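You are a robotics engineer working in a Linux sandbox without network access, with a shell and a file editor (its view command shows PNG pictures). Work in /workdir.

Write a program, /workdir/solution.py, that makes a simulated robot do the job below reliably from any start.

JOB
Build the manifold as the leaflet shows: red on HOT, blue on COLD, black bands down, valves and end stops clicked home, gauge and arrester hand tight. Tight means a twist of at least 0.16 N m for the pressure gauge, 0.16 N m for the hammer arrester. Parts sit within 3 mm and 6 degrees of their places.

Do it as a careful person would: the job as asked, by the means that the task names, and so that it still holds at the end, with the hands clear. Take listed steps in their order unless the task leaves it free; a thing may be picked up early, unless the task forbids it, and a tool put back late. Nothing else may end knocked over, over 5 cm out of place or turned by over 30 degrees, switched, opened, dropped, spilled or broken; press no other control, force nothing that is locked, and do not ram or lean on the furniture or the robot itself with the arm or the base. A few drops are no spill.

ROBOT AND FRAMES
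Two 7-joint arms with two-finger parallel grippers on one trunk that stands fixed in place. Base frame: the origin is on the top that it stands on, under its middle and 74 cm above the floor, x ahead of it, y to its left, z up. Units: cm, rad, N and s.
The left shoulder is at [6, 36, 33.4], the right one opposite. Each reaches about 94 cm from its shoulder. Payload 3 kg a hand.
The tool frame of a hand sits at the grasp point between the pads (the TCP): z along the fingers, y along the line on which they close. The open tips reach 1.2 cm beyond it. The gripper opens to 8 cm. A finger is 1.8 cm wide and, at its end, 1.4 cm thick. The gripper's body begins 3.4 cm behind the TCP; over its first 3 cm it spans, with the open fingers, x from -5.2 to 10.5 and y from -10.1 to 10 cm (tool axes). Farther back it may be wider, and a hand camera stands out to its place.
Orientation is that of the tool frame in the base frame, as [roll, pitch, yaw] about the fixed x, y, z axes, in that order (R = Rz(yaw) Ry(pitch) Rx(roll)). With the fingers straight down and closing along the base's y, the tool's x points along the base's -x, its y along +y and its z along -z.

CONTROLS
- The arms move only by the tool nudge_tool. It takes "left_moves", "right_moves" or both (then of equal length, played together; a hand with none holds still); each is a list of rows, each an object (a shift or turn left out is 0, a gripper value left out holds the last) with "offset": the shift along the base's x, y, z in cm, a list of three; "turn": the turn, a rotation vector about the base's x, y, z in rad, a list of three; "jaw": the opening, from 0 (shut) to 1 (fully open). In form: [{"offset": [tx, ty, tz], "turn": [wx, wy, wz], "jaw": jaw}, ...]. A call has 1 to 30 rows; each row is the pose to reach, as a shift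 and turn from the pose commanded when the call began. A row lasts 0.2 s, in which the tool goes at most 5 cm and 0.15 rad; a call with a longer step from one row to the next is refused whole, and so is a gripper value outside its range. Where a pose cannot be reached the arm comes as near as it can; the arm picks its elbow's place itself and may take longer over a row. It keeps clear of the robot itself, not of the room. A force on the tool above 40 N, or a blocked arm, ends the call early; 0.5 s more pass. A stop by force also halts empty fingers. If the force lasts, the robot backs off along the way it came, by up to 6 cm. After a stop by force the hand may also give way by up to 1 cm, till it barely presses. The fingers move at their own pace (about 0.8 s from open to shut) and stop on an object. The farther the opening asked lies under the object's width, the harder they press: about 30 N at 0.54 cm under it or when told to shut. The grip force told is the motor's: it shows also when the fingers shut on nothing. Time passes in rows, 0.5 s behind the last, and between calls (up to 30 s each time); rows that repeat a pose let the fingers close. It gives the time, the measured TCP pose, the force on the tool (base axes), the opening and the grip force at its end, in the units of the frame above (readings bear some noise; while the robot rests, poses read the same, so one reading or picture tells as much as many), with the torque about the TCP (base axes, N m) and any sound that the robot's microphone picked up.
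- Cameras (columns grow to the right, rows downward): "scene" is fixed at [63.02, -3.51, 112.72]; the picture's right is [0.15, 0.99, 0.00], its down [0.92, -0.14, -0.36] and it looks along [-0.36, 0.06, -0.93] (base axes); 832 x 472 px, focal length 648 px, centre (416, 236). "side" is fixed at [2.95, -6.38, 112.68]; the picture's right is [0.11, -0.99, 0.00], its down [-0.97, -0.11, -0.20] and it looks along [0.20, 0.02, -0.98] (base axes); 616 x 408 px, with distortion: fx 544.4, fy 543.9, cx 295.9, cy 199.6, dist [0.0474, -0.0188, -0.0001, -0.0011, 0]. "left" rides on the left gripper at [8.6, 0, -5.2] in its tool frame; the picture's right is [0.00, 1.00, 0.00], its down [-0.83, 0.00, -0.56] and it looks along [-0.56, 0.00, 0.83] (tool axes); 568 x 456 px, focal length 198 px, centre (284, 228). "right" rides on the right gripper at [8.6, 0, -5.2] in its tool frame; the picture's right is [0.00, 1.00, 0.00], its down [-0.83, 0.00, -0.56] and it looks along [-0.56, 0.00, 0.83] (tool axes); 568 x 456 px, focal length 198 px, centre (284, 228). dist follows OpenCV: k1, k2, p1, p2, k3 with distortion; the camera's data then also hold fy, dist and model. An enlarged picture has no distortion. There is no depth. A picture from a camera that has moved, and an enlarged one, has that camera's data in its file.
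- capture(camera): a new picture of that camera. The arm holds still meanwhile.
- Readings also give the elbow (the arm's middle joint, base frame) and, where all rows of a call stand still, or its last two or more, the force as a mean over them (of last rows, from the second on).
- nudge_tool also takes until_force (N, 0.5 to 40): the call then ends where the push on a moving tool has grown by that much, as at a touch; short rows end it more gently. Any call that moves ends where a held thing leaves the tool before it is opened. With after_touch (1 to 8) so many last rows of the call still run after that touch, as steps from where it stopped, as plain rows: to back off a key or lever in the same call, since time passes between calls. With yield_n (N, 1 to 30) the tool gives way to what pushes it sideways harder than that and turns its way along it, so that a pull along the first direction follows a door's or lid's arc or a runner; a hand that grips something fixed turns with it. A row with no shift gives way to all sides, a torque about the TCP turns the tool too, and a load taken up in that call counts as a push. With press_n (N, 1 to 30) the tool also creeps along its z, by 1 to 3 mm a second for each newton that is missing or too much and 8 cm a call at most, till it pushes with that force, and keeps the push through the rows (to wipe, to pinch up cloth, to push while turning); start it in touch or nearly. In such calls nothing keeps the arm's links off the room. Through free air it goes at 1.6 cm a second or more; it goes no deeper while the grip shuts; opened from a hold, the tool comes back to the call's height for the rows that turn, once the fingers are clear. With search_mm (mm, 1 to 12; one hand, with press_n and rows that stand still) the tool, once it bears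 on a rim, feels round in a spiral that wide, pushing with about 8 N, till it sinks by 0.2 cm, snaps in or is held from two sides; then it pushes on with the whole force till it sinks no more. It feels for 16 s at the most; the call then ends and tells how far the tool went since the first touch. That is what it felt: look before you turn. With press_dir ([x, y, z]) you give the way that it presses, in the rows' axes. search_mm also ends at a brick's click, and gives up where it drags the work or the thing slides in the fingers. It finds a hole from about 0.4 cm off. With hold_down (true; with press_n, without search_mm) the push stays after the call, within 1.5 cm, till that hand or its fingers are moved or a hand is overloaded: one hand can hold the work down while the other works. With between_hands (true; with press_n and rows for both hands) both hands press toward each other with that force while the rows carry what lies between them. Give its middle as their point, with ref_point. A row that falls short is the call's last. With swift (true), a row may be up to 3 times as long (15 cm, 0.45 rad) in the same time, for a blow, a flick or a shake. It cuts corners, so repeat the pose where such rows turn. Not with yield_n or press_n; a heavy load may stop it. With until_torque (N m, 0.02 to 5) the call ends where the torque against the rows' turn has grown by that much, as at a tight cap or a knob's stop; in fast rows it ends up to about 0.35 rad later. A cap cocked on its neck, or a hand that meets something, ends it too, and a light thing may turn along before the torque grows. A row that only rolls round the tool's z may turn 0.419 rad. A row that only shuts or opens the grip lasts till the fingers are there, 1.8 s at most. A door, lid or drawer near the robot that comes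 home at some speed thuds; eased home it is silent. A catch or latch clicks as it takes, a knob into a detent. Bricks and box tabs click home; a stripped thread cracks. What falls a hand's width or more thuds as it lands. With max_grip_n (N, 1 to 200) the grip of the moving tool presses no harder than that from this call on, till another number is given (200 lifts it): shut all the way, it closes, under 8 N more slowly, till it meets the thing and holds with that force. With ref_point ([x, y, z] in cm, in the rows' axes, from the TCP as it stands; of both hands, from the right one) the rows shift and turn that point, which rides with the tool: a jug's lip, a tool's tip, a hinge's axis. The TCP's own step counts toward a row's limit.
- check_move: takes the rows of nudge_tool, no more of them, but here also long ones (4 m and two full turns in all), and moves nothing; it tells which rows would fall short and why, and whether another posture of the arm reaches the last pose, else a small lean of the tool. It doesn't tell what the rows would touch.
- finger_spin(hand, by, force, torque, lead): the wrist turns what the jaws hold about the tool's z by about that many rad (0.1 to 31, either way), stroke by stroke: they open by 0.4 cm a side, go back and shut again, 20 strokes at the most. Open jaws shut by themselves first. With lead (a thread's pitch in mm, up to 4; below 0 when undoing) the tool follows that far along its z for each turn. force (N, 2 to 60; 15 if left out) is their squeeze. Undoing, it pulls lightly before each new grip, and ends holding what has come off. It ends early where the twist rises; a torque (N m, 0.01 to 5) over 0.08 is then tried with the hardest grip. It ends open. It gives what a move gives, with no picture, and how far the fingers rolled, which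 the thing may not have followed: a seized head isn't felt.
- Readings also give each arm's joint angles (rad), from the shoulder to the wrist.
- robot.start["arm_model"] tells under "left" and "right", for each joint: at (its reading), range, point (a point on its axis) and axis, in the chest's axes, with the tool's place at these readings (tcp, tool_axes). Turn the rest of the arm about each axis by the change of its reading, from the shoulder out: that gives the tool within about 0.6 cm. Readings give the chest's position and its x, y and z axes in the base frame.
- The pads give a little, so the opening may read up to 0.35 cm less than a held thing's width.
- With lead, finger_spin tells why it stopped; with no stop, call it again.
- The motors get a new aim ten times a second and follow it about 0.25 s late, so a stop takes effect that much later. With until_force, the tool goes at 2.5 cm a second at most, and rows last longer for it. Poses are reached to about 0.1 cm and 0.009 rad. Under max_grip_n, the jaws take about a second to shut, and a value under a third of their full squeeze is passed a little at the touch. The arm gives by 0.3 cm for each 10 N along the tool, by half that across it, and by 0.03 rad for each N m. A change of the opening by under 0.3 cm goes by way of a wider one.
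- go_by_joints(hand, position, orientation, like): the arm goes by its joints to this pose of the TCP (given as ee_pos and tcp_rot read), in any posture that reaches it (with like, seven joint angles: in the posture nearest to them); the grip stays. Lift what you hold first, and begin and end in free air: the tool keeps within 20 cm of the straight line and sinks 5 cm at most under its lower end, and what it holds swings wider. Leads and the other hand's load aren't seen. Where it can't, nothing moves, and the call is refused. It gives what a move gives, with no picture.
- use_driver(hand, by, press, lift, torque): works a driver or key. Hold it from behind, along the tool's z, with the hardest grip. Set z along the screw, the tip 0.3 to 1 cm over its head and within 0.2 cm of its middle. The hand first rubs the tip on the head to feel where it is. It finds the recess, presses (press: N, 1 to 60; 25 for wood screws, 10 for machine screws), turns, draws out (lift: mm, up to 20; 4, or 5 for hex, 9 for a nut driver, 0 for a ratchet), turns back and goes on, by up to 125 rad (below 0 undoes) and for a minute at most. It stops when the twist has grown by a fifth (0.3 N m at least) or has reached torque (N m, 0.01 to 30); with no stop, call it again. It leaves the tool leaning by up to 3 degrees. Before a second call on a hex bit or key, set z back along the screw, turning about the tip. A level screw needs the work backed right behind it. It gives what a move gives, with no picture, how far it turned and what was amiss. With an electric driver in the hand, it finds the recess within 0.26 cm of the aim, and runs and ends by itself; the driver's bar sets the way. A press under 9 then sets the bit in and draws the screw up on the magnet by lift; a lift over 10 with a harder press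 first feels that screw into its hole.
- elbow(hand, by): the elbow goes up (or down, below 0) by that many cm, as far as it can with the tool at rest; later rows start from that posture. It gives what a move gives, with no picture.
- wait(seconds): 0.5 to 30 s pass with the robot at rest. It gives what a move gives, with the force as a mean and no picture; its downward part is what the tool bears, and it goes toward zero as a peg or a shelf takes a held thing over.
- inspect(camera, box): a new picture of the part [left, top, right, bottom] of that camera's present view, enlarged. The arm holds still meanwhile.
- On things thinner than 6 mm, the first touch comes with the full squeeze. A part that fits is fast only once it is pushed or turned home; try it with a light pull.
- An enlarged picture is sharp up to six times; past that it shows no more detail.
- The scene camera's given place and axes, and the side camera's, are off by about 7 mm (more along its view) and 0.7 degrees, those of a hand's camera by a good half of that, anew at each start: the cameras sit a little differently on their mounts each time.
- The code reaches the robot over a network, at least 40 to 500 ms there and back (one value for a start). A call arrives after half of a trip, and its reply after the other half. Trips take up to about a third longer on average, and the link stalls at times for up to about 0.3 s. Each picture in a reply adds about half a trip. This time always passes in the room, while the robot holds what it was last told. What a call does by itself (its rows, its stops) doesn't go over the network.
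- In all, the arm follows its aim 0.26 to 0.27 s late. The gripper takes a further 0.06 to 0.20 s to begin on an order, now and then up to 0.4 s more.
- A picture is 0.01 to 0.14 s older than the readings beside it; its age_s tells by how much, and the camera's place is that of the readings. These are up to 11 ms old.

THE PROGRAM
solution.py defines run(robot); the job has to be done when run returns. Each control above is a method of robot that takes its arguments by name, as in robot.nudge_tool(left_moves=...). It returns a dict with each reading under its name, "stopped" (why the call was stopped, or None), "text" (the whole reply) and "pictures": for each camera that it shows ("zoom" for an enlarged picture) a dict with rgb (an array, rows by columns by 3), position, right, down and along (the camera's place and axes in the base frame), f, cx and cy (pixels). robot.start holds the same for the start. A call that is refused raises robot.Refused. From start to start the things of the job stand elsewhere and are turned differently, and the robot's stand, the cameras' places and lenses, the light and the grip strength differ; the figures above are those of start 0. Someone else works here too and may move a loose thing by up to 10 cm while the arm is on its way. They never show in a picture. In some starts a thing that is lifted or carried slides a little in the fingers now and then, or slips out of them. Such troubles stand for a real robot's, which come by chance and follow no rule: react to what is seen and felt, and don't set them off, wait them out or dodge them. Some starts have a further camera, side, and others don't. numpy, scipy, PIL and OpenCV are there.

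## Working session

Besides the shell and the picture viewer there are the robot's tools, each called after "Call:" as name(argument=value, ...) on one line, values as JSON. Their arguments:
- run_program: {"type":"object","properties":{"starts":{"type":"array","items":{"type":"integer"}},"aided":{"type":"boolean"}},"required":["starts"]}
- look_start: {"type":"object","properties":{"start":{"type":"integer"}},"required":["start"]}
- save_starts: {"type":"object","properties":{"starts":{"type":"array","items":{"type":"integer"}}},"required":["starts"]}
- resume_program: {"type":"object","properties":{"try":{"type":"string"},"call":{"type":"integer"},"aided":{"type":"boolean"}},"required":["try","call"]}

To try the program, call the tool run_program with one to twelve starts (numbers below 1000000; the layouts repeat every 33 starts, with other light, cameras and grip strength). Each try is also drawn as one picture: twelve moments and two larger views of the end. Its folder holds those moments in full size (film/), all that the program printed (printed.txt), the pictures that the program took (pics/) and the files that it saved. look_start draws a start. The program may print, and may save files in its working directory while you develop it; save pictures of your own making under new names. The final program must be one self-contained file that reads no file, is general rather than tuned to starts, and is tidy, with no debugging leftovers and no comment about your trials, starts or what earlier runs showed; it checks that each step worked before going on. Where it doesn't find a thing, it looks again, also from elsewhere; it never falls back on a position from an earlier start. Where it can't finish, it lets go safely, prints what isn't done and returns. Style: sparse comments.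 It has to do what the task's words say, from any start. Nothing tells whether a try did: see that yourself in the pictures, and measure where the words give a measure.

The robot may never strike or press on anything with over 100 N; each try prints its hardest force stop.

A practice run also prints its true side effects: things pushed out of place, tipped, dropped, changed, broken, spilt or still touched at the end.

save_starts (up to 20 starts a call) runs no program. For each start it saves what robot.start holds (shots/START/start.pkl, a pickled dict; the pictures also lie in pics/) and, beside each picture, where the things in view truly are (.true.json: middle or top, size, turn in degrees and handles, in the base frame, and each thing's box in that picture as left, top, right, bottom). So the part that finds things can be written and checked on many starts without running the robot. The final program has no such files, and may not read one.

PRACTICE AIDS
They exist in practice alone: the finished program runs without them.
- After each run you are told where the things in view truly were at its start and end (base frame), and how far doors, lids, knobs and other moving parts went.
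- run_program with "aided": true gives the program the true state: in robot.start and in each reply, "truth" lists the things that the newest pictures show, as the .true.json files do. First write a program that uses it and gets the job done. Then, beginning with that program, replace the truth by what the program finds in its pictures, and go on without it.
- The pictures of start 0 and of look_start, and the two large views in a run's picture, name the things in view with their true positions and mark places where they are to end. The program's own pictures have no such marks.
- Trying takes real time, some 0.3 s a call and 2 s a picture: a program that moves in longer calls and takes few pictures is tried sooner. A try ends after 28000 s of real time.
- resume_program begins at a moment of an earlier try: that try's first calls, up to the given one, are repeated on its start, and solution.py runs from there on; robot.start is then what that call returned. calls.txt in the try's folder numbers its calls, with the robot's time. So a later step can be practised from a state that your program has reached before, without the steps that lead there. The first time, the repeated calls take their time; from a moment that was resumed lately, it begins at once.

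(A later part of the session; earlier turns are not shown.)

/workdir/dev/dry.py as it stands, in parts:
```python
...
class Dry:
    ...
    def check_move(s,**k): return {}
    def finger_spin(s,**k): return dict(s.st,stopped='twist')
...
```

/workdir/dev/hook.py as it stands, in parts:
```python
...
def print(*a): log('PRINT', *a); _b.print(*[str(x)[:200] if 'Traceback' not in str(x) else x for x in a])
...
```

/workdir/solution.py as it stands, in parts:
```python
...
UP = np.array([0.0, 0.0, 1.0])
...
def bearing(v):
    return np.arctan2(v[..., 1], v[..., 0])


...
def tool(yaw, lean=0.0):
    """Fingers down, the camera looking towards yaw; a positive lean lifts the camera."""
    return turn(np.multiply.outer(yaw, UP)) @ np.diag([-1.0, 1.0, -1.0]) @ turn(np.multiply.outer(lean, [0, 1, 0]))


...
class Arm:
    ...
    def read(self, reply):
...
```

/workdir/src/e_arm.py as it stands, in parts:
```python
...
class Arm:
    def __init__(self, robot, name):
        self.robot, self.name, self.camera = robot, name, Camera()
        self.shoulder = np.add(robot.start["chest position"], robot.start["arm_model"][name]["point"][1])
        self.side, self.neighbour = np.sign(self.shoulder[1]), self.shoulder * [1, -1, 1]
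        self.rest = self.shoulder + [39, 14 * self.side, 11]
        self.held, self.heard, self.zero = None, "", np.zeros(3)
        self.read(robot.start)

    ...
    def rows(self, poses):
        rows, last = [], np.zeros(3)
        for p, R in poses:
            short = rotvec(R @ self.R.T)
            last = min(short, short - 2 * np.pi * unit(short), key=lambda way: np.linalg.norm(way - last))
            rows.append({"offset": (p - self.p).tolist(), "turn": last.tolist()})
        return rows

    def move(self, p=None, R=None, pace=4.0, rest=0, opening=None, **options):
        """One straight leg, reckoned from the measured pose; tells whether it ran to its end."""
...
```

```bash
cd /workdir && grep -v "cannot follow" runs/033_start6/log.txt | cut -c1-260 | tail -42 | head -32; grep "cannot follow" runs/033_start6/log.txt | cut -c1-220 | awk 'NR>2 && NR<12'; echo ......; grep -v "cannot follow" runs/033_start18/log.txt | cut -c1-260 | tail -22;  grep "cannot follow" runs/033_start18/log.txt | cut -c1-220 | awk 'NR<10'
```

```text
[770 1479] inspect v92 riser 1 on COLD True d -0.03,-0.02,0.06 r 0.26,0.67,0.00 m1.00 | T 0.01,0.02,0.05 y-47 t0
[770 1479] inspect v92 riser 2 on COLD True d -0.04,-0.03,0.26 r -0.62,-1.15,0.00 m0.98 | T -0.03,0.12,0.05 y-41 t1
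[770 1479] inspect v92 riser 3 on COLD True d -0.09,-0.02,0.09 r -1.21,-0.97,0.00 m0.98 | T -0.08,0.02,0.05 y-58 t1
[772 1484] GRASP right end(33.34,-35.43,0.90 m0.75) y0.00 l0.30 cost 1.8 open 3.5
[781 1498]   held end(-0.55,0.00,1.64 ax 0.30,0.00,-0.95 m0.91) w 2.26
[788 1509]   hold v95 True d -0.10,-0.00,0.11 0.00,-1.02,0.00 m1.00 y1.80 l0.30
[802 1531]   insert end stop 1 on HOT True 0.09,0.17,-0.07
[805 1534] GRASP right end(41.36,-28.96,0.90 m0.76) y0.09 l0.00 cost 1.6 open 3.5
[814 1551]   held end(0.01,-0.00,1.70 ax 0.00,0.00,-1.00 m0.92) w 2.22
[821 1560]   hold v98 True d 0.00,-0.01,-0.11 0.00,0.55,-0.00 m0.86 y1.63 l-0.00
[834 1580]   insert end stop 2 on HOT True 0.01,0.03,0.17
[837 1583] GRASP right end(25.69,-21.19,0.90 m0.81) y0.87 l0.30 cost 2.2 open 3.5
[845 1598]   held end(-0.57,0.00,1.68 ax 0.30,0.00,-0.95 m0.96) w 2.2
[851 1605]   hold v101 True d -0.00,-0.01,-0.06 0.01,-0.12,0.00 m0.75 y1.55 l0.30
[870 1633]   insert end stop 3 on HOT True 0.19,0.08,0.14
[873 1636] GRASP right end(22.49,-27.46,0.90 m0.76) y0.70 l0.75 cost 3.1 open 3.5
[880 1648] PRINT end stop 1 on COLD: the end stop is not where it was
[898 1669] search 22.50,-27.46,2.00 14 views 104 3 [0, 0, 0, 0, 3] end(15.19,-17.28,0.99 ax -1.00,0.07,-0.04 m0.77) end(20.99,-41.10,0.90 m0.93) end(22.14,-34.69,0.90 m0.87) missing []
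[900 1672] GRASP right end(22.14,-34.69,0.90 m0.87) y0.26 l0.75 cost 3.1 open 3.5
[909 1686]   held end(-1.11,-0.00,1.26 ax 0.68,0.00,-0.74 m0.96) w 2.23
[916 1697]   hold v109 True d -0.03,-0.00,0.02 -0.00,-0.46,-0.00 m0.71 y1.89 l0.74
[932 1721]   insert end stop 1 on COLD True 0.00,-0.01,-0.00
[935 1725] GRASP right end(20.99,-41.10,0.90 m0.93) y-0.35 l0.75 cost 3.1 open 3.5
[944 1743]   held end(-1.19,-0.00,1.24 ax 0.68,0.00,-0.73 m0.95) w 2.21
[951 1752]   hold v112 True d -0.08,-0.00,0.10 -0.00,-0.39,-0.00 m0.48 y0.76 l0.75
[969 1779]   insert end stop 2 on COLD True -0.05,-0.03,0.15
[973 1792]   unwind right 0.16,-0.51,-0.41,2.25,-0.20,1.37,-0.16
[974 1794]    -> -0.36,-0.46,0.02,2.25,0.01,1.35,-0.35
[977 1796] GRASP left end(15.19,-17.28,0.99 ax -1.00,0.07,-0.04 m0.77) y-0.07 l0.05 cost 27.7 open 4.8
[979 1803]   joints left -0.79,-0.61,2.22,2.21,0.84,0.73,0.76 14.17,-16.75,9.84 y-0.07 l0.05 roll 2.11
[985 1812]   held end(-1.39,-0.00,0.71 ax 1.00,0.00,0.07 m0.94) w 2.21
[986 1814]   insert end stop 3 on COLD False -12.37,-8.67,-13.90
[976 1796]   cannot follow left 13.79,-16.58,1.91 y3.07 l-0.05 roll -1.02 ['row 3 (row 3: the arm would meet the other arm; short by 1.7 cm and 0.07 rad; another posture of the arm reach'] -0.36,-0.46,0.01,2.25,0.00,1.34
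[987 1814]   cannot follow left 48.52,41.92,2.86 y1.31 l0.07 roll 1.92 ['row 1 (row 1: the arm would meet the other arm; short by 5.3 cm and 0.0 rad; another posture of the arm reache'] -0.99,-0.64,2.46,2.19,0.83,0.59,0.
[988 1814]   cannot follow left 48.54,41.92,2.86 y1.57 l0.07 roll 2.18 ['row 1 (row 1: the arm would meet the other arm; short by 5.3 cm and 0.0 rad; another posture of the arm reache'] -0.99,-0.64,2.46,2.19,0.83,0.59,0.
[989 1814]   cannot follow left 56.56,36.08,1.96 y-1.83 l0.07 roll -1.02 ['row 1 (row 1: the arm would meet the other arm; short by 5.3 cm and 0.0 rad; another posture of the arm reache'] -0.99,-0.64,2.46,2.19,0.83,0.59,
[990 1814]   cannot follow left 48.54,32.08,2.86 y-1.57 l0.07 roll -0.66 ['row 1 (row 1: the arm would meet the other arm; short by 5.3 cm and 0.0 rad; another posture of the arm reache'] -0.99,-0.64,2.46,2.19,0.83,0.59,
[991 1814]   cannot follow left 48.56,36.08,2.86 y-1.83 l0.07 roll -1.01 ['row 1, 2 (row 1: the arm would meet the other arm; short by 5.3 cm and 0.0 rad; another posture of the arm rea'] -0.99,-0.64,2.46,2.19,0.83,0.59,
[992 1814]   cannot follow left 46.54,32.08,2.86 y-1.57 l0.07 roll -0.65 ['row 1, 2 (row 1: the arm would meet the other arm; short by 5.3 cm and 0.0 rad; another posture of the arm rea'] -0.99,-0.64,2.46,2.19,0.83,0.59,
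[993 1814]   cannot follow left 38.54,41.93,2.86 y1.57 l0.07 roll 2.13 ['row 1, 2, 4 (row 1: the arm would meet the other arm; short by 23.4 cm and 0.0 rad; another posture of the arm'] -0.99,-0.64,2.46,2.19,0.83,0.59,0.
[994 1814]   cannot follow left 42.54,41.92,2.86 y1.57 l0.07 roll 2.16 ['row 1 (row 1: the arm would meet the other arm; short by 5.3 cm and 0.0 rad; another posture of the arm reache'] -0.99,-0.64,2.46,2.19,0.83,0.59,0.
......
[1007 1788]   hold v118 True d -0.31,0.00,0.10 0.00,-1.67,0.00 m0.68 y-0.61 l0.75
[1028 1818]   insert end stop 2 on COLD True 0.11,0.08,-0.29
[1031 1821] GRASP right end(14.04,-21.64,-0.65 m0.57) y0.44 l0.60 cost 7.8 open 3.5
[1033 1827]   joints right -0.39,-0.13,1.25,2.92,0.43,0.88,0.00 18.53,-19.56,8.23 y0.44 l0.60 roll -1.16
[1038 1833]   confirm v120 0.29,0.03,-0.00 m0.59
[1039 1835]   held end(-1.08,-0.00,2.06 ax 0.56,0.00,-0.83 m0.59) w 2.21
[1040 1837]   stopped: stopped in row 5 (right hand): the held thing left the tool; the commanded pose is now the measured one
[1040 1837] PRINT end stop 3 on COLD: the end stop slipped out of the fingers
[1058 1859] search 14.30,-21.51,2.00 14 views 121 3 [0, 0, 0, 0, 1] end(13.71,-17.23,0.98 ax -0.89,-0.46,0.04 m0.85) missing []
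[1064 1867] GRASP right end(13.71,-17.23,0.98 ax -0.89,-0.46,0.04 m0.85) y0.47 l0.55 cost 23.7 open 3.5
[1072 1880] PRINT end stop 3 on COLD: the end stop is not where it was
[1090 1902] search 12.60,-17.80,2.00 14 views 126 3 [0, 0, 0, 0, 1] end(8.31,-15.42,1.09 ax -0.66,0.75,-0.06 m0.76) missing []
[1124 1936] GRASP left end(8.31,-15.42,1.09 ax -0.66,0.75,-0.06 m0.76) y-0.84 l0.30 cost 49.2 open 8.0
[1127 1944]   joints left 0.57,0.61,0.86,2.16,-0.39,0.87,0.85 10.71,-14.75,9.19 y-0.84 l0.30 roll 1.38
[1133 1952]   held end(-1.32,-0.00,-0.02 ax 0.93,0.00,0.37 m0.98) w 2.19
[1134 1954]   insert end stop 3 on COLD False -17.61,-5.30,-13.79
[1134 1954] set_down
[1144 1954] PRINT Stopped: there is no place to put the end stop down
[1144 1954] set_down
[1154 1954] PRINT there is no place to put the end stop down
[1158 1971] PRINT Not done: end stop 3 on COLD
[1158 1971] end
[1061 1865]   cannot follow left 12.17,-18.02,1.40 y-2.67 l-0.05 roll -0.44 ['row 4, 5 (row 4: the arm would meet the other arm; short by 24.0 cm and 0.0 rad; another posture of the arm re'] -0.41,-0.46,0.05,2.25,0.03,1.
[1062 1865]   cannot follow left 12.17,-18.02,1.40 y-2.67 l-0.05 roll -0.44 ['row 4, 5 (row 4: the arm would meet the other arm; short by 24.0 cm and 0.0 rad; another posture of the arm re'] -0.41,-0.46,0.05,2.25,0.03,1.
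[1093 1910]   cannot follow left 7.24,-14.21,1.66 y2.30 l-0.20 roll -1.69 ['row 4, 5 (row 4: the arm would meet the other arm; short by 27.2 cm and 0.0 rad; another posture of the arm re'] -0.41,-0.46,0.05,2.25,0.03,1.36
[1094 1910]   cannot follow left 7.58,-14.60,1.53 y-0.84 l0.25 roll 1.44 ['row 4, 5 (row 4: the arm would meet the other arm; short by 28.5 cm and 0.0 rad; another posture of the arm re'] -0.41,-0.46,0.05,2.25,0.03,1.36,
[1095 1910]   cannot follow left 7.77,-14.81,1.81 y2.30 l-0.20 roll -1.70 ['row 4, 5 (row 4: the arm would meet the other arm; short by 27.8 cm and 0.0 rad; another posture of the arm re'] -0.41,-0.46,0.05,2.25,0.03,1.36
[1096 1910]   cannot follow left 7.31,-14.23,1.65 y2.50 l-0.30 roll -1.52 ['row 3 (row 3: the arm would meet the other arm; short by 3.3 cm and 0.157 rad; another posture of the arm reac'] -0.41,-0.46,0.05,2.25,0.03,1.36
[1098 1913]   cannot follow left 8.30,-13.60,1.61 y2.30 l-0.20 roll -1.72 ['row 4, 5 (row 4: the arm would meet the other arm; short by 27.1 cm and 0.0 rad; another posture of the arm re'] -0.41,-0.46,0.05,2.24,0.02,1.36
[1100 1915]   cannot follow left 7.60,-13.71,1.72 y-0.84 l0.35 roll 1.43 ['row 4, 5 (row 4: the arm would meet the other arm; short by 29.0 cm and 0.0 rad; another posture of the arm re'] -0.41,-0.46,0.05,2.25,0.02,1.36,
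[1102 1917]   cannot follow left 6.34,-15.01,1.66 y2.30 l-0.20 roll -1.68 ['row 4, 5 (row 4: the arm would meet the other arm; short by 27.3 cm and 0.0 rad; another posture of the arm re'] -0.41,-0.46,0.05,2.25,0.02,1.36
```

```bash
cd /workdir && ls runs/033_start6 runs/033_start6/film | head -40; python3 - <<'E'
from PIL import Image
import glob
for s in (6,18):
    fs=sorted(glob.glob(f'runs/033_start{s}/film/*'))
    print(len(fs), fs[-3:], Image.open(fs[-1]).size)
E
```

```text
runs/033_start6:
calls.txt
film
film.png
log.txt
pics
printed.txt
solution.py
views.pkl

runs/033_start6/film:
00_0s.png
01_41s.png
02_93s.png
03_135s.png
04_209s.png
05_411s.png
06_615s.png
07_948s.png
08_1109s.png
09_1296s.png
10_1596s.png
11_1836s.png
12 ['runs/033_start6/film/09_1296s.png', 'runs/033_start6/film/10_1596s.png', 'runs/033_start6/film/11_1836s.png'] (640, 400)
12 ['runs/033_start18/film/09_1422s.png', 'runs/033_start18/film/10_1662s.png', 'runs/033_start18/film/11_1971s.png'] (640, 400)
```

```bash
cd /workdir && cat dev/rv.py; python3 dev/rv.py 033_start18 4 0.7 119 120 121 122 123 124 125 126; sed -n 1,400p runs/033_start18/printed.txt | cut -c1-200 | tail; grep -n "" runs/033_start18/calls.txt | sed -n '1064,1075p' | cut -c1-200
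```

```text
exec(open('/workdir/dev/lib.py').read())
def mkpart(t): return Part([x for x in SHAPES if x.name==t[0]][0],t[1].copy(),t[2].copy(),t[3],t[4])
def loadrun(r):
    d=pickle.load(open(sorted(glob.glob(f'/workdir/runs/{r}/views.pkl')+glob.glob(f'/workdir/runs/{r}_*/views.pkl'))[0],'rb'))
    cams={}
    for h,(e,w) in d['cams'].items(): cams[h]=Camera(); cams[h].error,cams[h].wood=e,w
    def view(k):
        q=d['views'][k]; rgb=cv2.imdecode(q['jpg'],1)
        v=View(cams[q['hand']],q['p'],q['R'],q['width'],dict(q,rgb=rgb)); v.rgb=rgb; v.q=q; return v
    b=Board(*d['board']); return d,view,b,Bench([b.at(h) for h in(MAT,*WOODWORK)])
def outline(v,part,im,c=(0,255,0)):
    pts=part.shape.outline((v.eye-part.p)@part.R)[0]
    for u in v.project(part.p+pts@part.R.T): cv2.circle(im,(int(u[0]*4-2),int(u[1]*4-2)),3,c,-1,cv2.LINE_AA,2)
    return im
if __name__=='__main__' and sys.argv[0].endswith('rv.py'):
    d,view,b,ground=loadrun(sys.argv[1]); ims=[]
    for k in sys.argv[4:]:
        v=view(int(k)); im=v.rgb.copy()
        for n in v.q['notes']: outline(v,mkpart(n[1]),im)
        cv2.putText(im,k,(5,25),0,.8,(255,255,0),2); ims.append(im)
    sheet(ims,int(sys.argv[2]),float(sys.argv[3]))
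end stop 3 on COLD: the end stop slipped out of the fingers
end stop 3 on COLD: the end stop is not where it was
Stopped: there is no place to put the end stop down
there is no place to put the end stop down
Not done: end stop 3 on COLD
1064:1064 1867.5 s check_move
1065:1065 1870.4 s nudge_tool
1066:1066 1872.7 s nudge_tool
1067:1067 1874.0 s nudge_tool
1068:1068 1874.2 s inspect
1069:1069 1875.5 s nudge_tool
1070:1070 1879.2 s nudge_tool
1071:1071 1880.5 s nudge_tool
1072:1072 1880.7 s inspect
1073:1073 1882.3 s nudge_tool
1074:1074 1883.8 s nudge_tool
1075:1075 1884.1 s check_move
```

View /workdir/v/a.png

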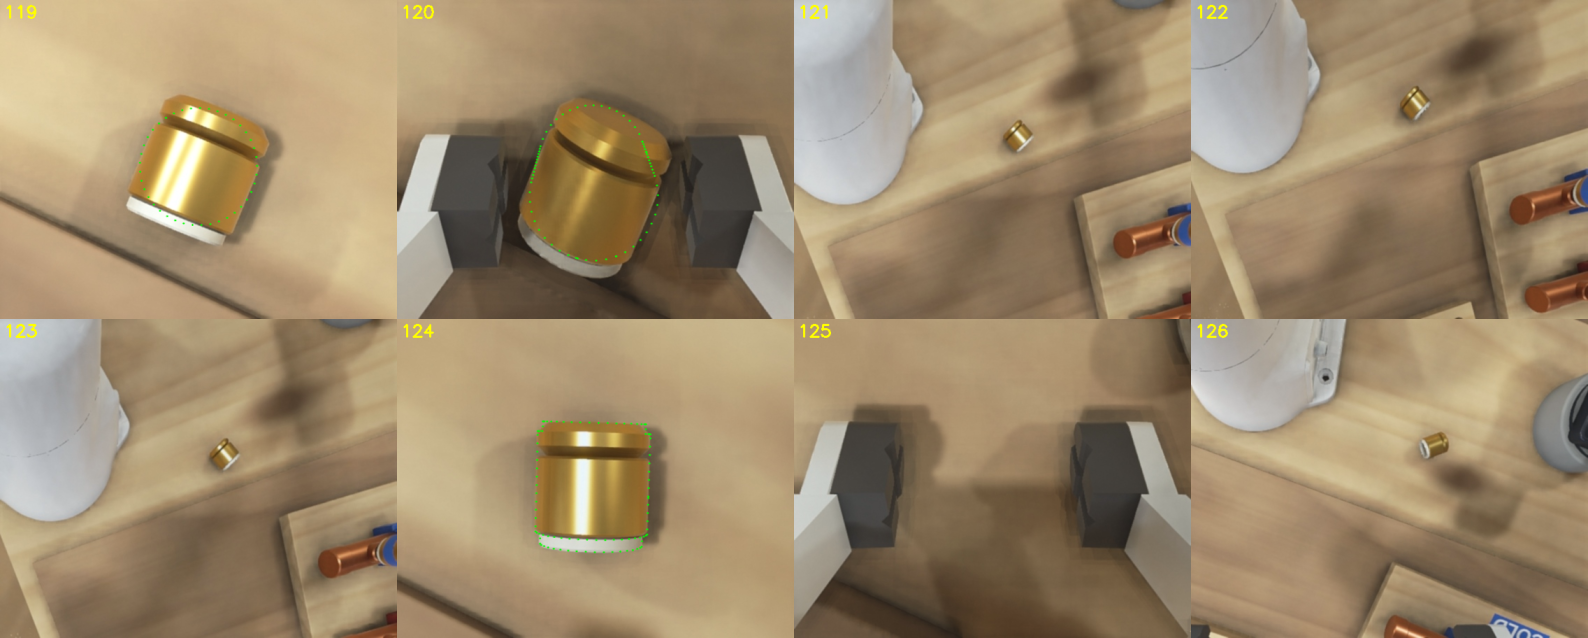

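```bash
cd /workdir && grep -n "PRINT" runs/033_start7/log.txt | cut -c1-160; n=$(grep -n "valve slipped" runs/033_start7/log.txt | head -1 | cut -d: -f1); tail -n +$((n-5)) runs/033_start7/log.txt | cut -c1-230 | head -75
```

```text
33:[195 456] PRINT arrester on HOT: the arrester is not where it was
38:[221 495] PRINT arrester on HOT: the arrester slipped out of the fingers
158:[1005 1801] PRINT valve 3 on COLD: the valve slipped out of the fingers
243:[1358 2482] PRINT valve 3 on COLD: the valve slipped out of the fingers
260:[1439 2633] PRINT valve 3 on COLD: the valve slipped out of the fingers
271:[1489 2713] PRINT valve 3 on COLD: the hand did not get to the valve
276:[1516 2756] PRINT valve 3 on COLD: the valve slipped out of the fingers
277:[1516 2756] PRINT Stopped: the valve 3 on COLD would not go home
279:[1517 2757] PRINT Stopped: the right arm was stopped on its way: stopped in row 1 (right hand): the held thing left the tool; the commanded pose is now the 
280:[1517 2757] PRINT Not done: valve 3 on COLD, riser 1 on HOT, riser 2 on HOT, riser 3 on HOT, riser 1 on COLD, riser 2 on COLD, riser 3 on COLD, end stop 1 o
[978 1752] GRASP right bval(27.55,-8.13,7.69 m0.91) y1.74 l-0.01 cost 0.0 open 3.7
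[988 1773]   held bval(0.07,-0.00,5.64 ax -0.00,0.00,-1.00 m0.93) w 2.36
[1004 1798]   caught False 27.56,-7.95,7.46 F 0.71,-0.12,0.20 5.57,-0.77,-3.41
[1004 1798]   press_home False 0.71,-0.12,0.20 -0.24,-0.82,-0.21
[1005 1801]   stopped: stopped in row 11 (right hand): the held thing left the tool; the commanded pose is now the measured one
[1005 1801] PRINT valve 3 on COLD: the valve slipped out of the fingers
[1020 1819] inspect v141 valve 3 on COLD False d -0.22,-1.09,0.45 r 1.53,2.07,-1.48 m0.80
[1021 1819] GRASP right bval(27.46,-8.14,8.13 ax 0.04,-0.03,1.00 m0.80) y1.63 l-0.03 cost 0.0 open 3.7
[1030 1836]   held bval(0.06,0.00,5.65 ax -0.00,0.00,-1.00 m0.93) w 2.37
[1052 1870]   caught False 27.40,-8.08,7.42 F 0.66,0.15,0.42 3.31,1.59,-4.81
[1052 1870]   press_home False 0.66,0.15,0.42 -0.37,-1.10,-0.19
[1053 1873]   heard pop
[1053 1873] set_down
[1058 1883]   hold v144 True d 0.00,-0.00,-0.20 -0.01,0.56,-0.10 m0.95 y0.79 l-0.01
[1066 1896]   touch 58.54,-33.99,-0.01 F -0.19,0.80,1.16
[1069 1901]   put bval(58.54,-33.95,0.00 m0.93) y0.78 l-0.01
[1070 1901] GRASP right bval(58.54,-33.95,0.00 m0.93) y0.79 l0.00 cost 0.0 open 3.7
[1077 1913]   held bval(0.03,0.00,5.40 ax 0.00,-0.00,-1.00 m0.95) w 2.36
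[1084 1921]   hold v148 True d 0.02,-0.00,0.06 -0.02,0.36,0.00 m0.95 y1.63 l0.00
[1092 1934]   touch 27.78,-7.09,9.88 F 0.11,-0.17,1.03
[1093 1936]   SEARCH 27.81,-7.12,9.87 -0.32,-0.02,1.78
[1098 1956]   hold v150 True d 0.14,0.00,0.03 -0.03,2.43,0.00 m0.97 y1.63 l0.00
[1104 1966]   touch 27.74,-7.08,9.84 F 0.33,0.24,1.52
[1105 1968]   SEARCH 27.74,-7.08,9.84 -0.34,-0.61,0.93
[1108 1988]   insert valve 3 on COLD False -0.20,0.01,4.27
[1108 1988] set_down
[1112 1995]   hold v151 True d 0.08,-0.00,0.02 0.43,1.39,8.00 m0.95 y0.79 l-0.05
[1120 2008]   touch 58.59,-34.03,-0.07 F 0.51,-1.84,2.56
[1123 2014]   put bval(58.54,-33.95,0.00 m0.97) y0.93 l-0.07
[1124 2014] GRASP right bval(58.54,-33.95,0.00 m0.97) y0.87 l0.00 cost 0.0 open 3.7
[1127 2017]   confirm v152 -0.05,-0.25,0.00 m0.96
[1132 2025]   confirm v153 -0.04,-0.24,-0.00 m0.94
[1133 2028]   held bval(-0.06,-0.00,5.40 ax 0.01,0.00,-1.00 m0.94) w 2.36
[1140 2035]   hold v155 True d -0.02,0.00,0.04 -0.01,-0.18,-0.00 m0.95 y1.70 l0.01
[1148 2048]   touch 27.79,-7.11,9.88 F -0.36,0.89,1.12
[1149 2050]   SEARCH 27.72,-7.12,9.89 -0.60,-0.40,2.22
[1154 2070]   hold v157 True d 0.15,-0.00,0.05 -0.01,2.81,0.00 m0.96 y1.71 l0.01
[1162 2083]   touch 27.96,-7.13,9.85 F 1.35,0.03,1.36
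[1163 2084]   SEARCH 27.96,-7.13,9.85 0.19,0.17,1.05
[1166 2104]   insert valve 3 on COLD False -0.13,0.05,4.28
[1166 2104] set_down
[1170 2112]   hold v158 True d 0.12,-0.00,0.03 0.23,1.81,5.17 m0.93 y0.79 l-0.03
[1178 2125]   touch 58.49,-33.91,-0.06 F -0.02,-0.35,1.52
[1181 2130]   put bval(58.54,-33.95,0.00 m0.96) y0.87 l-0.07
[1182 2130] GRASP right bval(58.54,-33.95,0.00 m0.96) y0.79 l0.00 cost 0.0 open 3.7
[1191 2144]   held bval(-0.05,0.00,5.45 ax 0.00,-0.00,-1.00 m0.93) w 2.34
[1198 2152]   hold v162 True d 0.01,-0.00,0.03 0.01,0.02,0.00 m0.96 y1.70 l0.00
[1204 2162]   touch 27.88,-7.06,9.87 F -0.32,-0.90,0.73
[1205 2164]   SEARCH 27.79,-7.06,9.86 0.02,0.00,0.85
[1210 2184]   hold v164 True d 0.16,-0.00,0.04 0.10,2.77,5.44 m0.95 y1.70 l0.00
[1214 2191]   touch 27.86,-7.15,9.82 F 1.41,-0.23,2.13
[1215 2193]   SEARCH 27.86,-7.15,9.82 -0.02,-0.09,1.01
[1218 2213]   insert valve 3 on COLD False -0.12,0.00,4.26
[1218 2213] set_down
[1222 2222]   hold v165 True d 0.05,0.00,0.01 -0.03,0.73,0.00 m0.94 y0.78 l-0.04
[1230 2235]   touch 58.62,-34.00,-0.09 F 0.63,0.37,0.26
[1232 2238]   put bval(58.54,-33.95,0.00 m0.95) y0.79 l-0.06
[1233 2238] GRASP right bval(58.54,-33.95,0.00 m0.95) y0.79 l0.00 cost 0.0 open 3.7
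[1243 2254]   held bval(0.04,0.00,5.47 ax -0.00,-0.00,-1.00 m0.95) w 2.34
[1250 2261]   hold v169 True d -0.05,-0.01,-0.00 0.00,-0.64,0.00 m0.95 y1.80 l-0.00
[1258 2274]   touch 27.89,-7.01,9.88 F 0.10,0.09,1.41
[1259 2276]   SEARCH 27.89,-7.00,9.87 -0.11,-0.27,1.16
[1264 2296]   hold v171 True d 0.16,0.00,0.04 -0.02,2.80,0.00 m0.94 y1.80 l0.01
[1271 2307]   touch 27.80,-7.07,9.83 F 0.05,-0.36,0.85
[1272 2309]   SEARCH 27.74,-7.07,9.83 0.64,-0.01,1.75
[1275 2329]   insert valve 3 on COLD False -0.01,-0.05,4.28
[1275 2329] set_down
[1279 2335]   hold v172 True d 0.06,0.00,0.02 -0.03,1.05,0.00 m0.93 y0.78 l-0.04
[1284 2344]   touch 58.52,-33.99,-0.09 F -0.51,-0.75,1.98
[1287 2348]   put bval(58.54,-33.95,0.00 m0.94) y0.79 l-0.07
[1288 2348] GRASP right bval(58.54,-33.95,0.00 m0.94) y0.79 l0.00 cost 0.0 open 3.7
[1291 2352]   confirm v173 -0.13,-0.19,0.00 m0.96
[1298 2363]   confirm v174 -0.13,-0.18,-0.01 m0.93
[1299 2365]   held bval(-0.12,0.00,5.44 ax 0.01,-0.00,-1.00 m0.93) w 2.31
[1306 2373]   hold v176 True d -0.04,-0.00,0.02 -0.01,-0.23,-0.00 m0.94 y1.79 l0.01
```

```bash
cd /workdir && sed -n '30,154p' runs/033_start7/log.txt | grep -v "confirm\|  held" | cut -c1-200 | sed -n '1,200p' | tail -92
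```

```text
[283 596]   joints left -1.73,-0.56,2.46,2.01,-0.03,1.69,-0.42 37.64,12.15,16.44 y-1.06 l1.05 roll 0.25
[284 596]   track 0.05,0.05,0.00 0.0011
[285 596]   hold v47 True d 0.05,-0.00,0.09 -0.01,0.66,-0.02 m1.00 y-1.06 l1.05
[293 609]   touch 37.25,12.99,8.30 F 0.41,-0.79,0.84
[294 611]   SEARCH 37.25,13.01,8.30 0.21,-0.55,1.27
[295 619]   stopped: stopped in row 11 (left hand): it sank and bears again, or is held from two sides; the commanded pose is now the measured one
[303 632]   caught True 37.00,13.32,7.66 F -0.71,0.37,3.51 -1.54,-2.60,-12.18
[303 632]   insert arrester on HOT True -0.26,0.27,0.56
[309 644]   joints left -2.26,0.85,2.28,2.20,-0.61,1.57,0.22 45.02,50.03,44.44 y0.00 l-0.00 roll 0.44
[309 644]   unwind left -2.26,0.85,2.28,2.20,-0.61,1.57,0.22
[310 649]    -> -0.37,-0.46,0.02,2.25,0.01,1.35,-0.35
[321 663]   joints left 0.32,-0.34,0.86,2.44,-0.12,1.19,-0.91 25.25,1.05,28.03 y-2.09 l0.45 roll -0.12
[322 663]   track -0.16,0.18,0.00 0.0051
[322 663] inspect v50 arrester on HOT False d -0.13,0.01,0.51 r 0.05,0.75,0.00 m0.72
[323 663] GRASP left arr(36.81,13.28,7.61 m0.72) y-1.40 l0.00 cost 0.0 open 4.0
[337 686]   caught True 36.92,13.34,7.72 F -4.44,0.10,6.57 2.18,-4.64,-8.50
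[342 812]   stopped: the twist at the wrist rose to the torque asked for
[347 820]   tight True 36.91,13.31,14.59 -0.01,0.00,-0.03,-0.02,0.03,0.03,0.00,0.02,0.26,0.20,0.44,-0.01
[363 841]   track 0.07,0.06,0.00 0.0138
[363 841] inspect v55 gauge on COLD True d 0.02,-0.02,-0.03 r -0.24,-0.99,-0.00 m0.99
[363 841] inspect v55 arrester on HOT True d -0.06,0.02,0.01 r -0.06,0.20,0.00 m0.85
[365 844] GRASP left rval(31.39,39.03,0.90 m0.77) y-0.61 l0.45 cost 1.9 open 3.7
[381 867]   hold v59 True d 0.02,-0.00,0.05 -0.24,0.49,0.60 m0.72 y-0.59 l0.45
[386 876]   touch 37.01,6.00,9.65 F -1.13,0.90,0.35
[407 906]   insert valve 1 on HOT True -0.01,-0.04,-0.03
[410 909] GRASP left rval(29.14,26.31,0.90 m0.74) y0.52 l0.60 cost 2.4 open 3.7
[426 936]   hold v63 True d -0.01,-0.00,0.01 0.67,-0.14,-0.98 m0.85 y-3.03 l0.58
[434 949]   touch 37.09,-1.04,9.74 F 0.26,0.26,-0.17
[435 950]   SEARCH 37.12,-1.01,9.67 1.39,0.46,1.55
[436 954]   stopped: stopped in row 11 (left hand): it sank and bears again, or is held from two sides; the commanded pose is now the measured one
[449 973]   insert valve 2 on HOT True -0.01,-0.01,0.09
[452 976] GRASP left rval(23.90,39.03,0.90 m0.78) y-0.17 l0.75 cost 4.6 open 3.7
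[469 1004]   hold v67 True d -0.09,0.01,-0.09 0.47,-1.55,-0.45 m0.82 y-0.17 l0.74
[495 1044]   insert valve 3 on HOT True -0.02,0.02,0.02
[510 1068]   joints left 0.01,-0.09,0.86,2.40,0.09,0.81,1.15 37.18,-1.03,24.01 y0.35 l-0.00 roll 2.01
[511 1068] inspect v70 valve 1 on HOT True d 0.01,-0.01,0.02 r 0.12,0.38,1.07 m0.83 | T -0.00,-0.02,0.03 y-89 t0
[511 1068] inspect v70 valve 2 on HOT True d 0.00,-0.01,0.08 r -0.59,0.09,-3.12 m0.81 | T -0.05,0.08,0.03 y-91 t0
[511 1068] inspect v70 valve 3 on HOT True d 0.01,0.02,-0.01 r 0.45,0.47,1.07 m0.85 | T 0.01,-0.02,0.03 y-89 t0
[513 1072] GRASP left bval(31.42,32.03,0.90 m0.74) y-0.09 l0.45 cost 1.8 open 3.7
[528 1093]   hold v74 True d 0.04,0.01,-0.08 0.25,0.23,-0.58 m0.67 y-0.05 l0.43
[532 1100]   touch 27.50,5.87,9.87 F -1.85,-0.16,1.09
[533 1102]   SEARCH 27.47,5.88,9.82 -0.95,0.05,0.76
[534 1106]   stopped: stopped in row 11 (left hand): it sank and bears again, or is held from two sides; the commanded pose is now the measured one
[548 1126]   insert valve 1 on COLD True 0.06,0.02,0.12
[551 1129] GRASP left bval(23.97,25.01,0.90 m0.64) y-0.87 l0.60 cost 2.7 open 3.7
[566 1150]   hold v78 True d -0.06,0.00,0.08 0.20,-0.25,-0.25 m0.81 y-0.86 l0.59
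[574 1164]   touch 27.68,-1.25,9.85 F 0.20,-0.44,0.17
[595 1194]   insert valve 2 on COLD True 0.09,-0.07,0.03
[598 1197] GRASP left bval(23.01,32.82,0.90 m0.62) y0.00 l0.75 cost 4.0 open 3.7
[612 1223]   joints left 0.50,0.40,0.89,2.17,-0.98,1.37,-0.54 27.77,-8.20,17.54 y-2.49 l0.75 roll -0.45
[614 1223]   hold v82 True d -0.04,0.00,-0.17 0.04,-1.49,0.04 m0.88 y-2.49 l0.75
[618 1231]   touch 27.65,-8.24,9.94 F -0.27,-0.22,-0.28
[619 1232]   SEARCH 27.64,-8.18,9.74 -0.13,0.74,-0.36
[620 1236]   stopped: stopped in row 11 (left hand): it sank and bears again, or is held from two sides; the commanded pose is now the measured one
[634 1256]   insert valve 3 on COLD True -0.05,0.04,0.20
[636 1259]    left hand out of rea row 3 (row 3: the arm would meet the other arm; short by 1.5 cm and 0.0 rad) 0.59,0.48,0.85,2.12,-1.01,1.42,-0.48 25.82,-9.52,15.62 y-2.50 l0.78 roll -0.42
[637 1259]   cannot follow left 23.58,-1.17,28.00 y0.00 l0.00 roll 1.91 ['row 1 (row 1: the arm would meet the other arm; short by 2.1 cm and 0.0 rad; another posture of the arm reache'] 0.59,0.48,0.8
[638 1259]   cannot follow left 23.58,-1.17,24.00 y2.44 l0.00 roll -1.93 ['row 1, 2 (row 1: the arm would meet the other arm; short by 26.1 cm and 0.0 rad; another posture of the arm re'] 0.59,0.48,0.
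[639 1259]   cannot follow left 23.58,-1.17,24.00 y0.00 l0.00 roll 1.91 ['row 1 (row 1: the arm would meet the other arm; short by 2.1 cm and 0.0 rad; another posture of the arm reache'] 0.59,0.48,0.8
[640 1259]   cannot follow left 27.58,-1.17,28.00 y2.44 l0.00 roll -2.01 ['row 1, 2 (row 1: the arm would meet the other arm; short by 26.1 cm and 0.0 rad; another posture of the arm re'] 0.59,0.48,0.
[641 1259]   cannot follow left 23.58,-1.17,28.00 y0.00 l0.00 roll 1.91 ['row 1 (row 1: the arm would meet the other arm; short by 2.1 cm and 0.0 rad; another posture of the arm reache'] 0.59,0.48,0.8
[641 1259] inspect v82 valve 1 on COLD False None | T -0.03,0.08,0.03 y-89 t1
[641 1259] inspect v82 valve 2 on COLD False None | T 0.02,-0.02,0.03 y-92 t2
[641 1259] inspect v82 valve 3 on COLD False None | T -0.12,-0.02,0.03 y-89 t1
[652 1273] inspect v85 valve 1 on COLD False d 0.03,0.04,-0.03 r 0.01,1.04,-0.07 m0.82 | T -0.03,0.08,0.03 y-89 t1
[711 1354] search 32.50,-1.48,0.00 60 views 86 12 [0, 0, 0, 6, 6] missing ['valve 2 on COLD', 'valve 3 on COLD']
[712 1354] GRASP right bval(27.41,5.88,7.65 m0.82) y1.83 l-0.00 cost 1.0 open 3.7
[744 1411]   caught False 27.42,5.92,7.43 F 2.68,-0.10,2.27 -1.67,1.89,-1.47
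[744 1411]   press_home False 2.68,-0.10,2.27 -0.02,0.08,-0.25
[745 1414]   heard pop
[745 1414] set_down
[750 1423]   hold v100 True d 0.02,-0.00,-0.14 -0.01,0.44,0.00 m0.96 y0.78 l-0.01
[758 1435]   touch 58.47,-33.88,-0.07 F -0.52,-0.50,1.07
[761 1440]   put bval(58.54,-33.95,0.00 m0.91) y0.79 l-0.02
[762 1440] GRASP right bval(58.54,-33.95,0.00 m0.91) y0.61 l0.00 cost 0.5 open 3.7
[778 1464]   hold v104 True d -0.01,0.01,0.01 -0.02,-0.05,-1.20 m0.97 y1.63 l0.01
[805 1504]   insert valve 1 on COLD True -0.10,-0.04,0.09
[820 1523]   track 0.07,1.02,0.00 0.0182
[820 1523] inspect v107 valve 2 on COLD False d -0.11,-1.10,0.03 r 0.60,0.34,-1.90 m0.84 | T -0.15,-1.06,0.03 y-92 t1
[833 1544]   joints right 1.33,-0.59,-1.13,2.59,-0.67,0.95,-2.08 46.53,-27.56,23.97 y2.79 l0.01 roll 1.80
[837 1549]   joints right 1.44,0.17,-0.85,2.03,-0.20,1.31,-0.75 50.55,-11.53,28.14 y1.40 l0.45 roll 0.04
[851 1568]   joints right 2.52,-0.55,-1.83,2.06,-0.64,1.02,-2.12 53.49,-4.55,24.04 y3.13 l0.00 roll 1.76
[855 1571]   joints right 2.60,-0.61,-1.78,1.94,-0.66,1.15,-2.41 53.46,-0.56,28.04 y-2.80 l0.00 roll 2.06
[859 1580]   unwind right 0.62,-0.67,-0.74,2.23,-0.43,1.45,0.05
[860 1583]    -> -0.36,-0.46,0.01,2.25,0.01,1.35,-0.35
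[877 1604] search 32.50,-1.48,0.00 60 views 108 12 [0, 0, 0, 6, 6] missing ['valve 3 on COLD']
[878 1604] GRASP left bval(27.52,-1.20,7.71 m0.84) y-1.87 l0.01 cost 0.2 open 3.7
[906 1656]   caught True 27.52,-1.13,7.44 F -0.02,-0.54,0.31 2.41,-4.21,-5.94
[906 1656]   press_home True -0.02,-0.54,0.31 -0.21,-0.94,-0.23
[920 1673] inspect v124 valve 3 on COLD False d -0.23,-1.02,0.01 r 0.33,0.02,4.53 m0.91 | T -0.28,-1.06,0.03 y-89 t0
[977 1752] search 32.50,-1.48,0.00 60 views 125 12 [0, 0, 0, 6, 6] missing []
[978 1752] GRASP right bval(27.55,-8.13,7.69 m0.91) y1.74 l-0.01 cost 0.0 open 3.7
```

```bash
cd /workdir
cat > /tmp/t.py <<'E'

def run(robot):
    L, Rr = Arm(robot, "left"), Arm(robot, "right")
    print('left', L.p, L.joints)
    def test(tag):
        out = []
        for back, up in ((4,0),(8,0),(8,4),(8,8),(8,12),(8,18),(12,0),(12,8),(16,8)):
            p = L.p - back * L.R[:, 2]
            o = robot.check_move(left_moves=L.rows([(p, L.R), (p + UP * up, L.R)]))
            s = [str(v) for k, v in o.items() if 'short' in k]
            out.append('ok' if not s else s[0].split('would')[-1][9:40].replace('; short by','')) 
        print(tag, np.round(Rr.joints, 2), out)
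    test('rest')
    for d in ([52, -14, 11], [60, -18, 5], [45, -35, 8], [50, -40, 5], [20, -45, 8]):
        Rr.move(Rr.shoulder + d, tool(0.0), rest=2)
        test(str(d))
E
cp /tmp/t.py /tmp/t1.py
sed -i 's/robot.start\["chest position"\], robot.start\["arm_model"\]\[name\]\["point"\]\[1\]/robot.start["chest position"], robot.start["arm_model"][name]["point"][1]/' src/e_arm.py
cat src/[a-y]_*.py /tmp/t.py > solution.py; grep -n "" runs/033_start18/calls.txt | sed -n '262,276p'; grep -n "" runs/033_start6/calls.txt | sed -n '191,201p'; grep -n "def stub_centre" -A32 src/d_board.py
```

```text
262:262 545.0 s nudge_tool
263:263 546.3 s nudge_tool
264:264 547.6 s nudge_tool
265:265 548.9 s nudge_tool
266:266 550.2 s nudge_tool
267:267 551.5 s nudge_tool
268:268 552.8 s nudge_tool
269:269 554.9 s nudge_tool
270:270 585.0 s finger_spin
271:271 615.2 s finger_spin
272:272 644.9 s finger_spin
273:273 675.4 s finger_spin
274:274 717.6 s finger_spin
275:275 719.3 s nudge_tool
276:276 720.8 s nudge_tool
191:191 447.8 s nudge_tool
192:192 449.1 s nudge_tool
193:193 450.5 s nudge_tool
194:194 451.9 s nudge_tool
195:195 480.9 s finger_spin
196:196 511.2 s finger_spin
197:197 541.4 s finger_spin
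198:198 571.6 s finger_spin
199:199 615.0 s finger_spin
200:200 654.4 s finger_spin
201:201 656.1 s nudge_tool
62:def stub_centre(view, guess, reach):
63-    """Where the picture shows the grey disc on top of a stub, or None."""
64-    step = 0.06
65-    grid = plane(guess - reach - 1, guess + reach + 1, step, guess[2])
66-    if not view.sees(grid).all():
67-        return None
68-    warm = chroma(view.pixels(grid)).sum(-1)
69-    warm = np.abs(warm - np.median(warm) + 0.45)
70-    score = cv2.filter2D(np.minimum(warm, 0.9), -1, ring(0.62, 0.95, step)) - 1.5 * cv2.filter2D(warm, -1, ring(0, 0.42, step))
71-    centre = grid.reshape(-1, 3)[np.where(np.linalg.norm(grid - guess, axis=-1) < reach, score, -9).argmax()]
72-    spokes = heading(np.linspace(0, 2 * np.pi, 40, endpoint=False))
73-    radii = np.linspace(0.25, 0.8, 23)
74-    for _ in range(3):
75-        rise = np.diff(view.pixels(centre + spokes[:, None] * radii[:, None]) @ [1, 0, -1], axis=1)
76-        weight = np.maximum(rise - 0.5 * rise.max(1, keepdims=True), 0) + 1e-9
77-        edge = weight @ (radii[1:] + radii[:-1]) / 2 / weight.sum(1)
78-        fit = least_squares(lambda c: spokes[:, :2] @ c[:2] + c[2] - edge, [0, 0, 0.55], loss="cauchy", f_scale=0.03)
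79-        centre = centre + [fit.x[0], fit.x[1], 0]
80-    if np.median(np.abs(fit.fun)) < 0.03 and abs(fit.x[2] - 0.55) < 0.07:
81-        return view.project(centre)
82-    return None
83-
84-
85-def calibrate(views, board):
86-    """Fits the board and the cameras' mounts to the stubs in the views; tells whether that worked."""
87-    cameras = list(dict.fromkeys(view.camera for view in views))
88-    for reach in (1.5, 0.6, 0.3):
89-        found = [(view, stub, stub_centre(view, board.at(stub), reach)) for view in views for stub in STUBS]
90-        found = [entry for entry in found if entry[2] is not None]
91-        if min(sum(view.camera is camera for view, _, _ in found) for camera in cameras) < 14:
92-            return False
93-
94-        def misfit(x):
```

Call:
resume_program(try="033_start7", call=635)

```text
start 7: the program ran to its end; ended at 1203 s after 59 calls; force stops 1, the hardest at 45 N; side effects: none; picture: runs/034_start7/film.png
truly, at the start (base frame, cm): red riser pipe middle [45.0, -34.5, 4.8], turned -90.0 degrees; blue riser pipe middle [45.0, -27.5, 4.8], turned -90.0 degrees; blue riser pipe middle [45.0, -20.5, 4.8], turned -90.0 degrees; red riser pipe middle [37.5, -34.5, 4.8], turned -90.0 degrees; blue riser pipe middle [37.5, -27.5, 4.8], turned -90.0 degrees; red riser pipe middle [37.5, -20.5, 4.8], turned -90.0 degrees; red stop valve middle [23.5, 39.0, 3.9], turned -90.0 degrees; blue stop valve middle [23.4, 32.5, 3.9], turned 54.0 degrees; blue stop valve middle [23.5, 25.0, 3.9], turned -90.0 degrees; red stop valve middle [31.0, 39.0, 3.9], turned -90.0 degrees; blue stop valve middle [31.0, 32.0, 3.9], turned -90.0 degrees; red stop valve middle [29.7, 26.5, 3.9], turned 114.0 degrees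; push-fit end stop middle [15.0, -15.8, 1.3], turned -20.0 degrees; push-fit end stop middle [22.5, -27.5, 2.2], turned -90.0 degrees; push-fit end stop middle [7.0, -23.0, 1.3], turned -159.0 degrees; push-fit end stop middle [26.6, -18.1, 2.2], turned -67.0 degrees
truly, at the end (base frame, cm): red riser pipe middle [45.0, -34.5, 4.8], turned -90.0 degrees; blue riser pipe middle [45.0, -27.5, 4.8], turned -90.0 degrees; blue riser pipe middle [45.0, -20.5, 4.8], turned -90.0 degrees; red riser pipe middle [37.5, -34.5, 4.8], turned -90.0 degrees; blue riser pipe middle [37.5, -27.5, 4.8], turned -90.0 degrees; red riser pipe middle [37.5, -20.5, 4.8], turned -90.0 degrees; red stop valve middle [36.4, -8.2, 11.4], turned -96.0 degrees; blue stop valve middle [33.4, 1.5, 5.0], turned -26.0 degrees; blue stop valve middle [26.8, -1.3, 11.5], turned -88.0 degrees; red stop valve middle [36.3, 5.8, 10.9], turned -91.0 degrees; blue stop valve middle [26.7, 5.7, 11.4], turned -91.0 degrees; red stop valve middle [43.8, -1.1, 4.3], turned -50.0 degrees; push-fit end stop middle [15.0, -15.8, 1.3], turned -20.0 degrees; push-fit end stop middle [22.5, -27.5, 2.2], turned -90.0 degrees; push-fit end stop middle [7.0, -23.0, 1.3], turned -159.0 degrees; push-fit end stop middle [26.6, -18.1, 2.2], turned -67.0 degrees
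left [28.41 -7.95 17.21] [-0.682 -0.661  1.977  2.231 -0.202  0.963 -1.346]
rest [ 0.14 -0.5  -0.39  2.24 -0.19  1.38 -0.18] [' other arm 1.8 cm and', ' other arm 5.8 cm and', ' other arm 5.8 cm and', ' other arm 5.8 cm and', ' other arm 5.8 cm and', ' other arm 5.8 cm and', ' other arm 9.8 cm and', ' other arm 9.8 cm and', ' other arm 13.8 cm an']
[52, -14, 11] [ 0.18 -0.08 -0.44  1.87 -0.03  1.35 -0.24] [' other arm 2.1 cm and', ' other arm 6.1 cm and', ' other arm 6.1 cm and', ' other arm 6.1 cm and', ' other arm 6.1 cm and', ' other arm 6.1 cm and', ' other arm 10.1 cm an', ' other arm 10.1 cm an', ' other arm 14.1 cm an']
[60, -18, 5] [ 0.12  0.23 -0.46  1.66  0.11  1.28 -0.36] [' other arm 3.2 cm and', ' other arm 7.1 cm and', ' other arm 7.1 cm and', ' other arm 7.1 cm and', ' other arm 7.1 cm and', ' other arm 7.1 cm and', ' other arm 11.1 cm an', ' other arm 11.1 cm an', ' other arm 15.1 cm an']
[45, -35, 8] [-0.06  0.02 -0.6   1.83  0.01  1.28 -0.67] [' other arm 3.8 cm and', ' other arm 7.8 cm and', ' other arm 7.8 cm and', ' other arm 7.8 cm and', ' other arm 7.8 cm and', ' other arm 7.8 cm and', ' other arm 11.8 cm an', ' other arm 11.8 cm an', ' other arm 15.8 cm an']
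[50, -40, 5] [ 0.    0.35 -0.81  1.59  0.26  1.31 -0.84] [' other arm 4.0 cm and', ' other arm 8.0 cm and', ' other arm 8.0 cm and', ' other arm 8.0 cm and', ' other arm 8.0 cm and', ' other arm 8.0 cm and', ' other arm 12.0 cm an', ' other arm 12.0 cm an', ' other arm 16.0 cm an']
[20, -45, 8] [-0.11 -0.37 -0.92  2.08 -0.3   1.31 -0.91] [' other arm 3.7 cm and', ' other arm 7.6 cm and', ' other arm 7.6 cm and', ' other arm 7.6 cm and', ' other arm 7.6 cm and', ' other arm 7.6 cm and', ' other arm 11.6 cm an', ' other arm 11.6 cm an', ' other arm 15.7 cm an']
```

```bash
cd /workdir
cat > /tmp/t.py <<'E'

def run(robot):
    a = Arm(robot, "left")
    print(a.p, a.width)
    for i in range(7):
        o = robot.finger_spin(hand="left", by=2 * np.pi, lead=1.4, torque=0.27)
        a.read(o)
        print(o['clock'], np.round(a.p, 2), round(bearing(a.R[:, 1]), 2), {k: v for k, v in o.items() if k not in ('text', 'pictures') and not k.startswith(('left_', 'right_', 'chest', 'clock'))})
        if a.stopped: break
E
cat src/[a-y]_*.py /tmp/t.py > solution.py; grep -n "tight\|track\|stopped" runs/033_start{0,1,2,3,4,5,11,12}/log.txt | grep -v "sank\|twist at" | cut -c10-170 | awk '/tight|stopped/ || /track/ {print}' | awk '!/track/ || /0\.[2-9][0-9]|1\.[0-9]/' | head -60
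```

```text
start0/log.txt:22:[146 416]   tight True 27.59,12.78,11.41 0.00,-0.01,-0.06,-0.04,0.04,0.00,0.03,0.02,0.19,0.26,0.30,-0.02
start0/log.txt:31:[190 611]   tight True 37.22,12.86,14.42 -0.02,-0.03,-0.02,-0.01,0.00,0.02,0.03,0.22,0.21,0.21,0.52,0.00
start1/log.txt:24:[149 403]   tight True 27.48,12.96,11.38 -0.01,-0.02,0.01,0.02,0.04,0.00,0.01,0.25,0.21,0.28,0.22,0.02
start1/log.txt:27:[167 431]   track -0.19,0.23,-0.00 0.0036
start1/log.txt:33:[197 602]   tight True 36.99,13.23,14.52 0.02,-0.02,-0.01,0.00,0.00,-0.01,-0.02,-0.02,0.01,0.05,0.55,0.01
start2/log.txt:14:[155 362]   tight True 32.17,13.08,11.16 -0.04,-0.01,0.00,-0.04,-0.03,-0.05,0.05,0.21,0.20,0.29,0.26,0.02
start2/log.txt:17:[174 388]   track -0.31,0.44,-0.00 0.0091
start2/log.txt:24:[214 587]   tight True 41.47,13.61,14.71 0.00,0.02,0.01,0.01,0.06,-0.01,0.01,0.05,0.24,0.21,0.36,0.03
start2/log.txt:25:[229 604]   track 0.01,0.32,-0.00 0.0311
start2/log.txt:49:[388 820]   stopped: stopped in row 7 (left hand): the held thing left the tool; the commanded pose is now the measured one
start3/log.txt:20:[176 396]   tight True 32.70,12.89,11.26 -0.02,0.00,-0.04,-0.01,-0.01,-0.01,0.00,-0.04,-0.01,0.25,0.25,-0.05
start3/log.txt:29:[219 600]   tight True 42.16,12.99,14.56 -0.03,0.00,0.02,0.03,0.01,0.03,0.00,0.18,0.18,0.24,0.27,-0.01
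start3/log.txt:63:[474 942]   stopped: stopped in row 2 (left hand): the force on the tool passed its limit at 40 N (the readings are from after the stop); the c
start4/log.txt:21:[142 376]   tight True 32.58,12.94,11.51 0.01,-0.02,0.00,-0.03,0.00,0.08,-0.02,0.02,0.00,0.25,0.46,-0.02
start4/log.txt:29:[190 646]   stopped: the grip shut on nothing
start4/log.txt:30:[204 662]   track -0.15,0.90,0.00 0.0520
start4/log.txt:36:[225 727]   tight True 41.34,13.75,14.65 0.02,0.01,0.05,0.04,0.06,0.08,0.02,0.21,0.22,0.26,0.26,-0.01
start4/log.txt:66:[470 1090]   stopped: stopped in row 1 (left hand): the force on the tool passed its limit at 40 N (the readings are from after the stop); the 
start5/log.txt:29:[149 360]   tight True 27.57,12.89,10.94 0.00,0.05,-0.01,-0.02,0.23,0.22,0.17,0.26,0.16,0.28,0.26,-0.03
start5/log.txt:42:[202 552]   tight True 37.13,12.94,14.04 0.01,-0.01,-0.01,-0.02,-0.03,-0.02,0.01,0.01,0.00,0.24,0.27,0.00
start11/log.txt:16:[149 376]   tight True 27.48,12.92,11.20 0.00,-0.04,-0.07,0.00,0.00,-0.04,-0.03,0.00,0.01,0.28,0.22,0.01
start11/log.txt:25:[197 566]   tight True 37.08,12.93,14.50 -0.02,-0.01,0.00,0.02,-0.01,0.01,-0.02,0.25,0.22,0.24,0.41,-0.03
start12/log.txt:25:[186 428]   tight True 32.40,7.87,11.55 0.00,0.01,-0.02,0.02,0.02,-0.01,0.01,0.02,-0.03,0.25,0.26,0.01
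start12/log.txt:34:[231 613]   tight True 41.97,7.80,14.51 -0.03,0.03,0.00,0.03,-0.03,0.03,0.17,0.24,0.17,0.28,0.27,0.02
```

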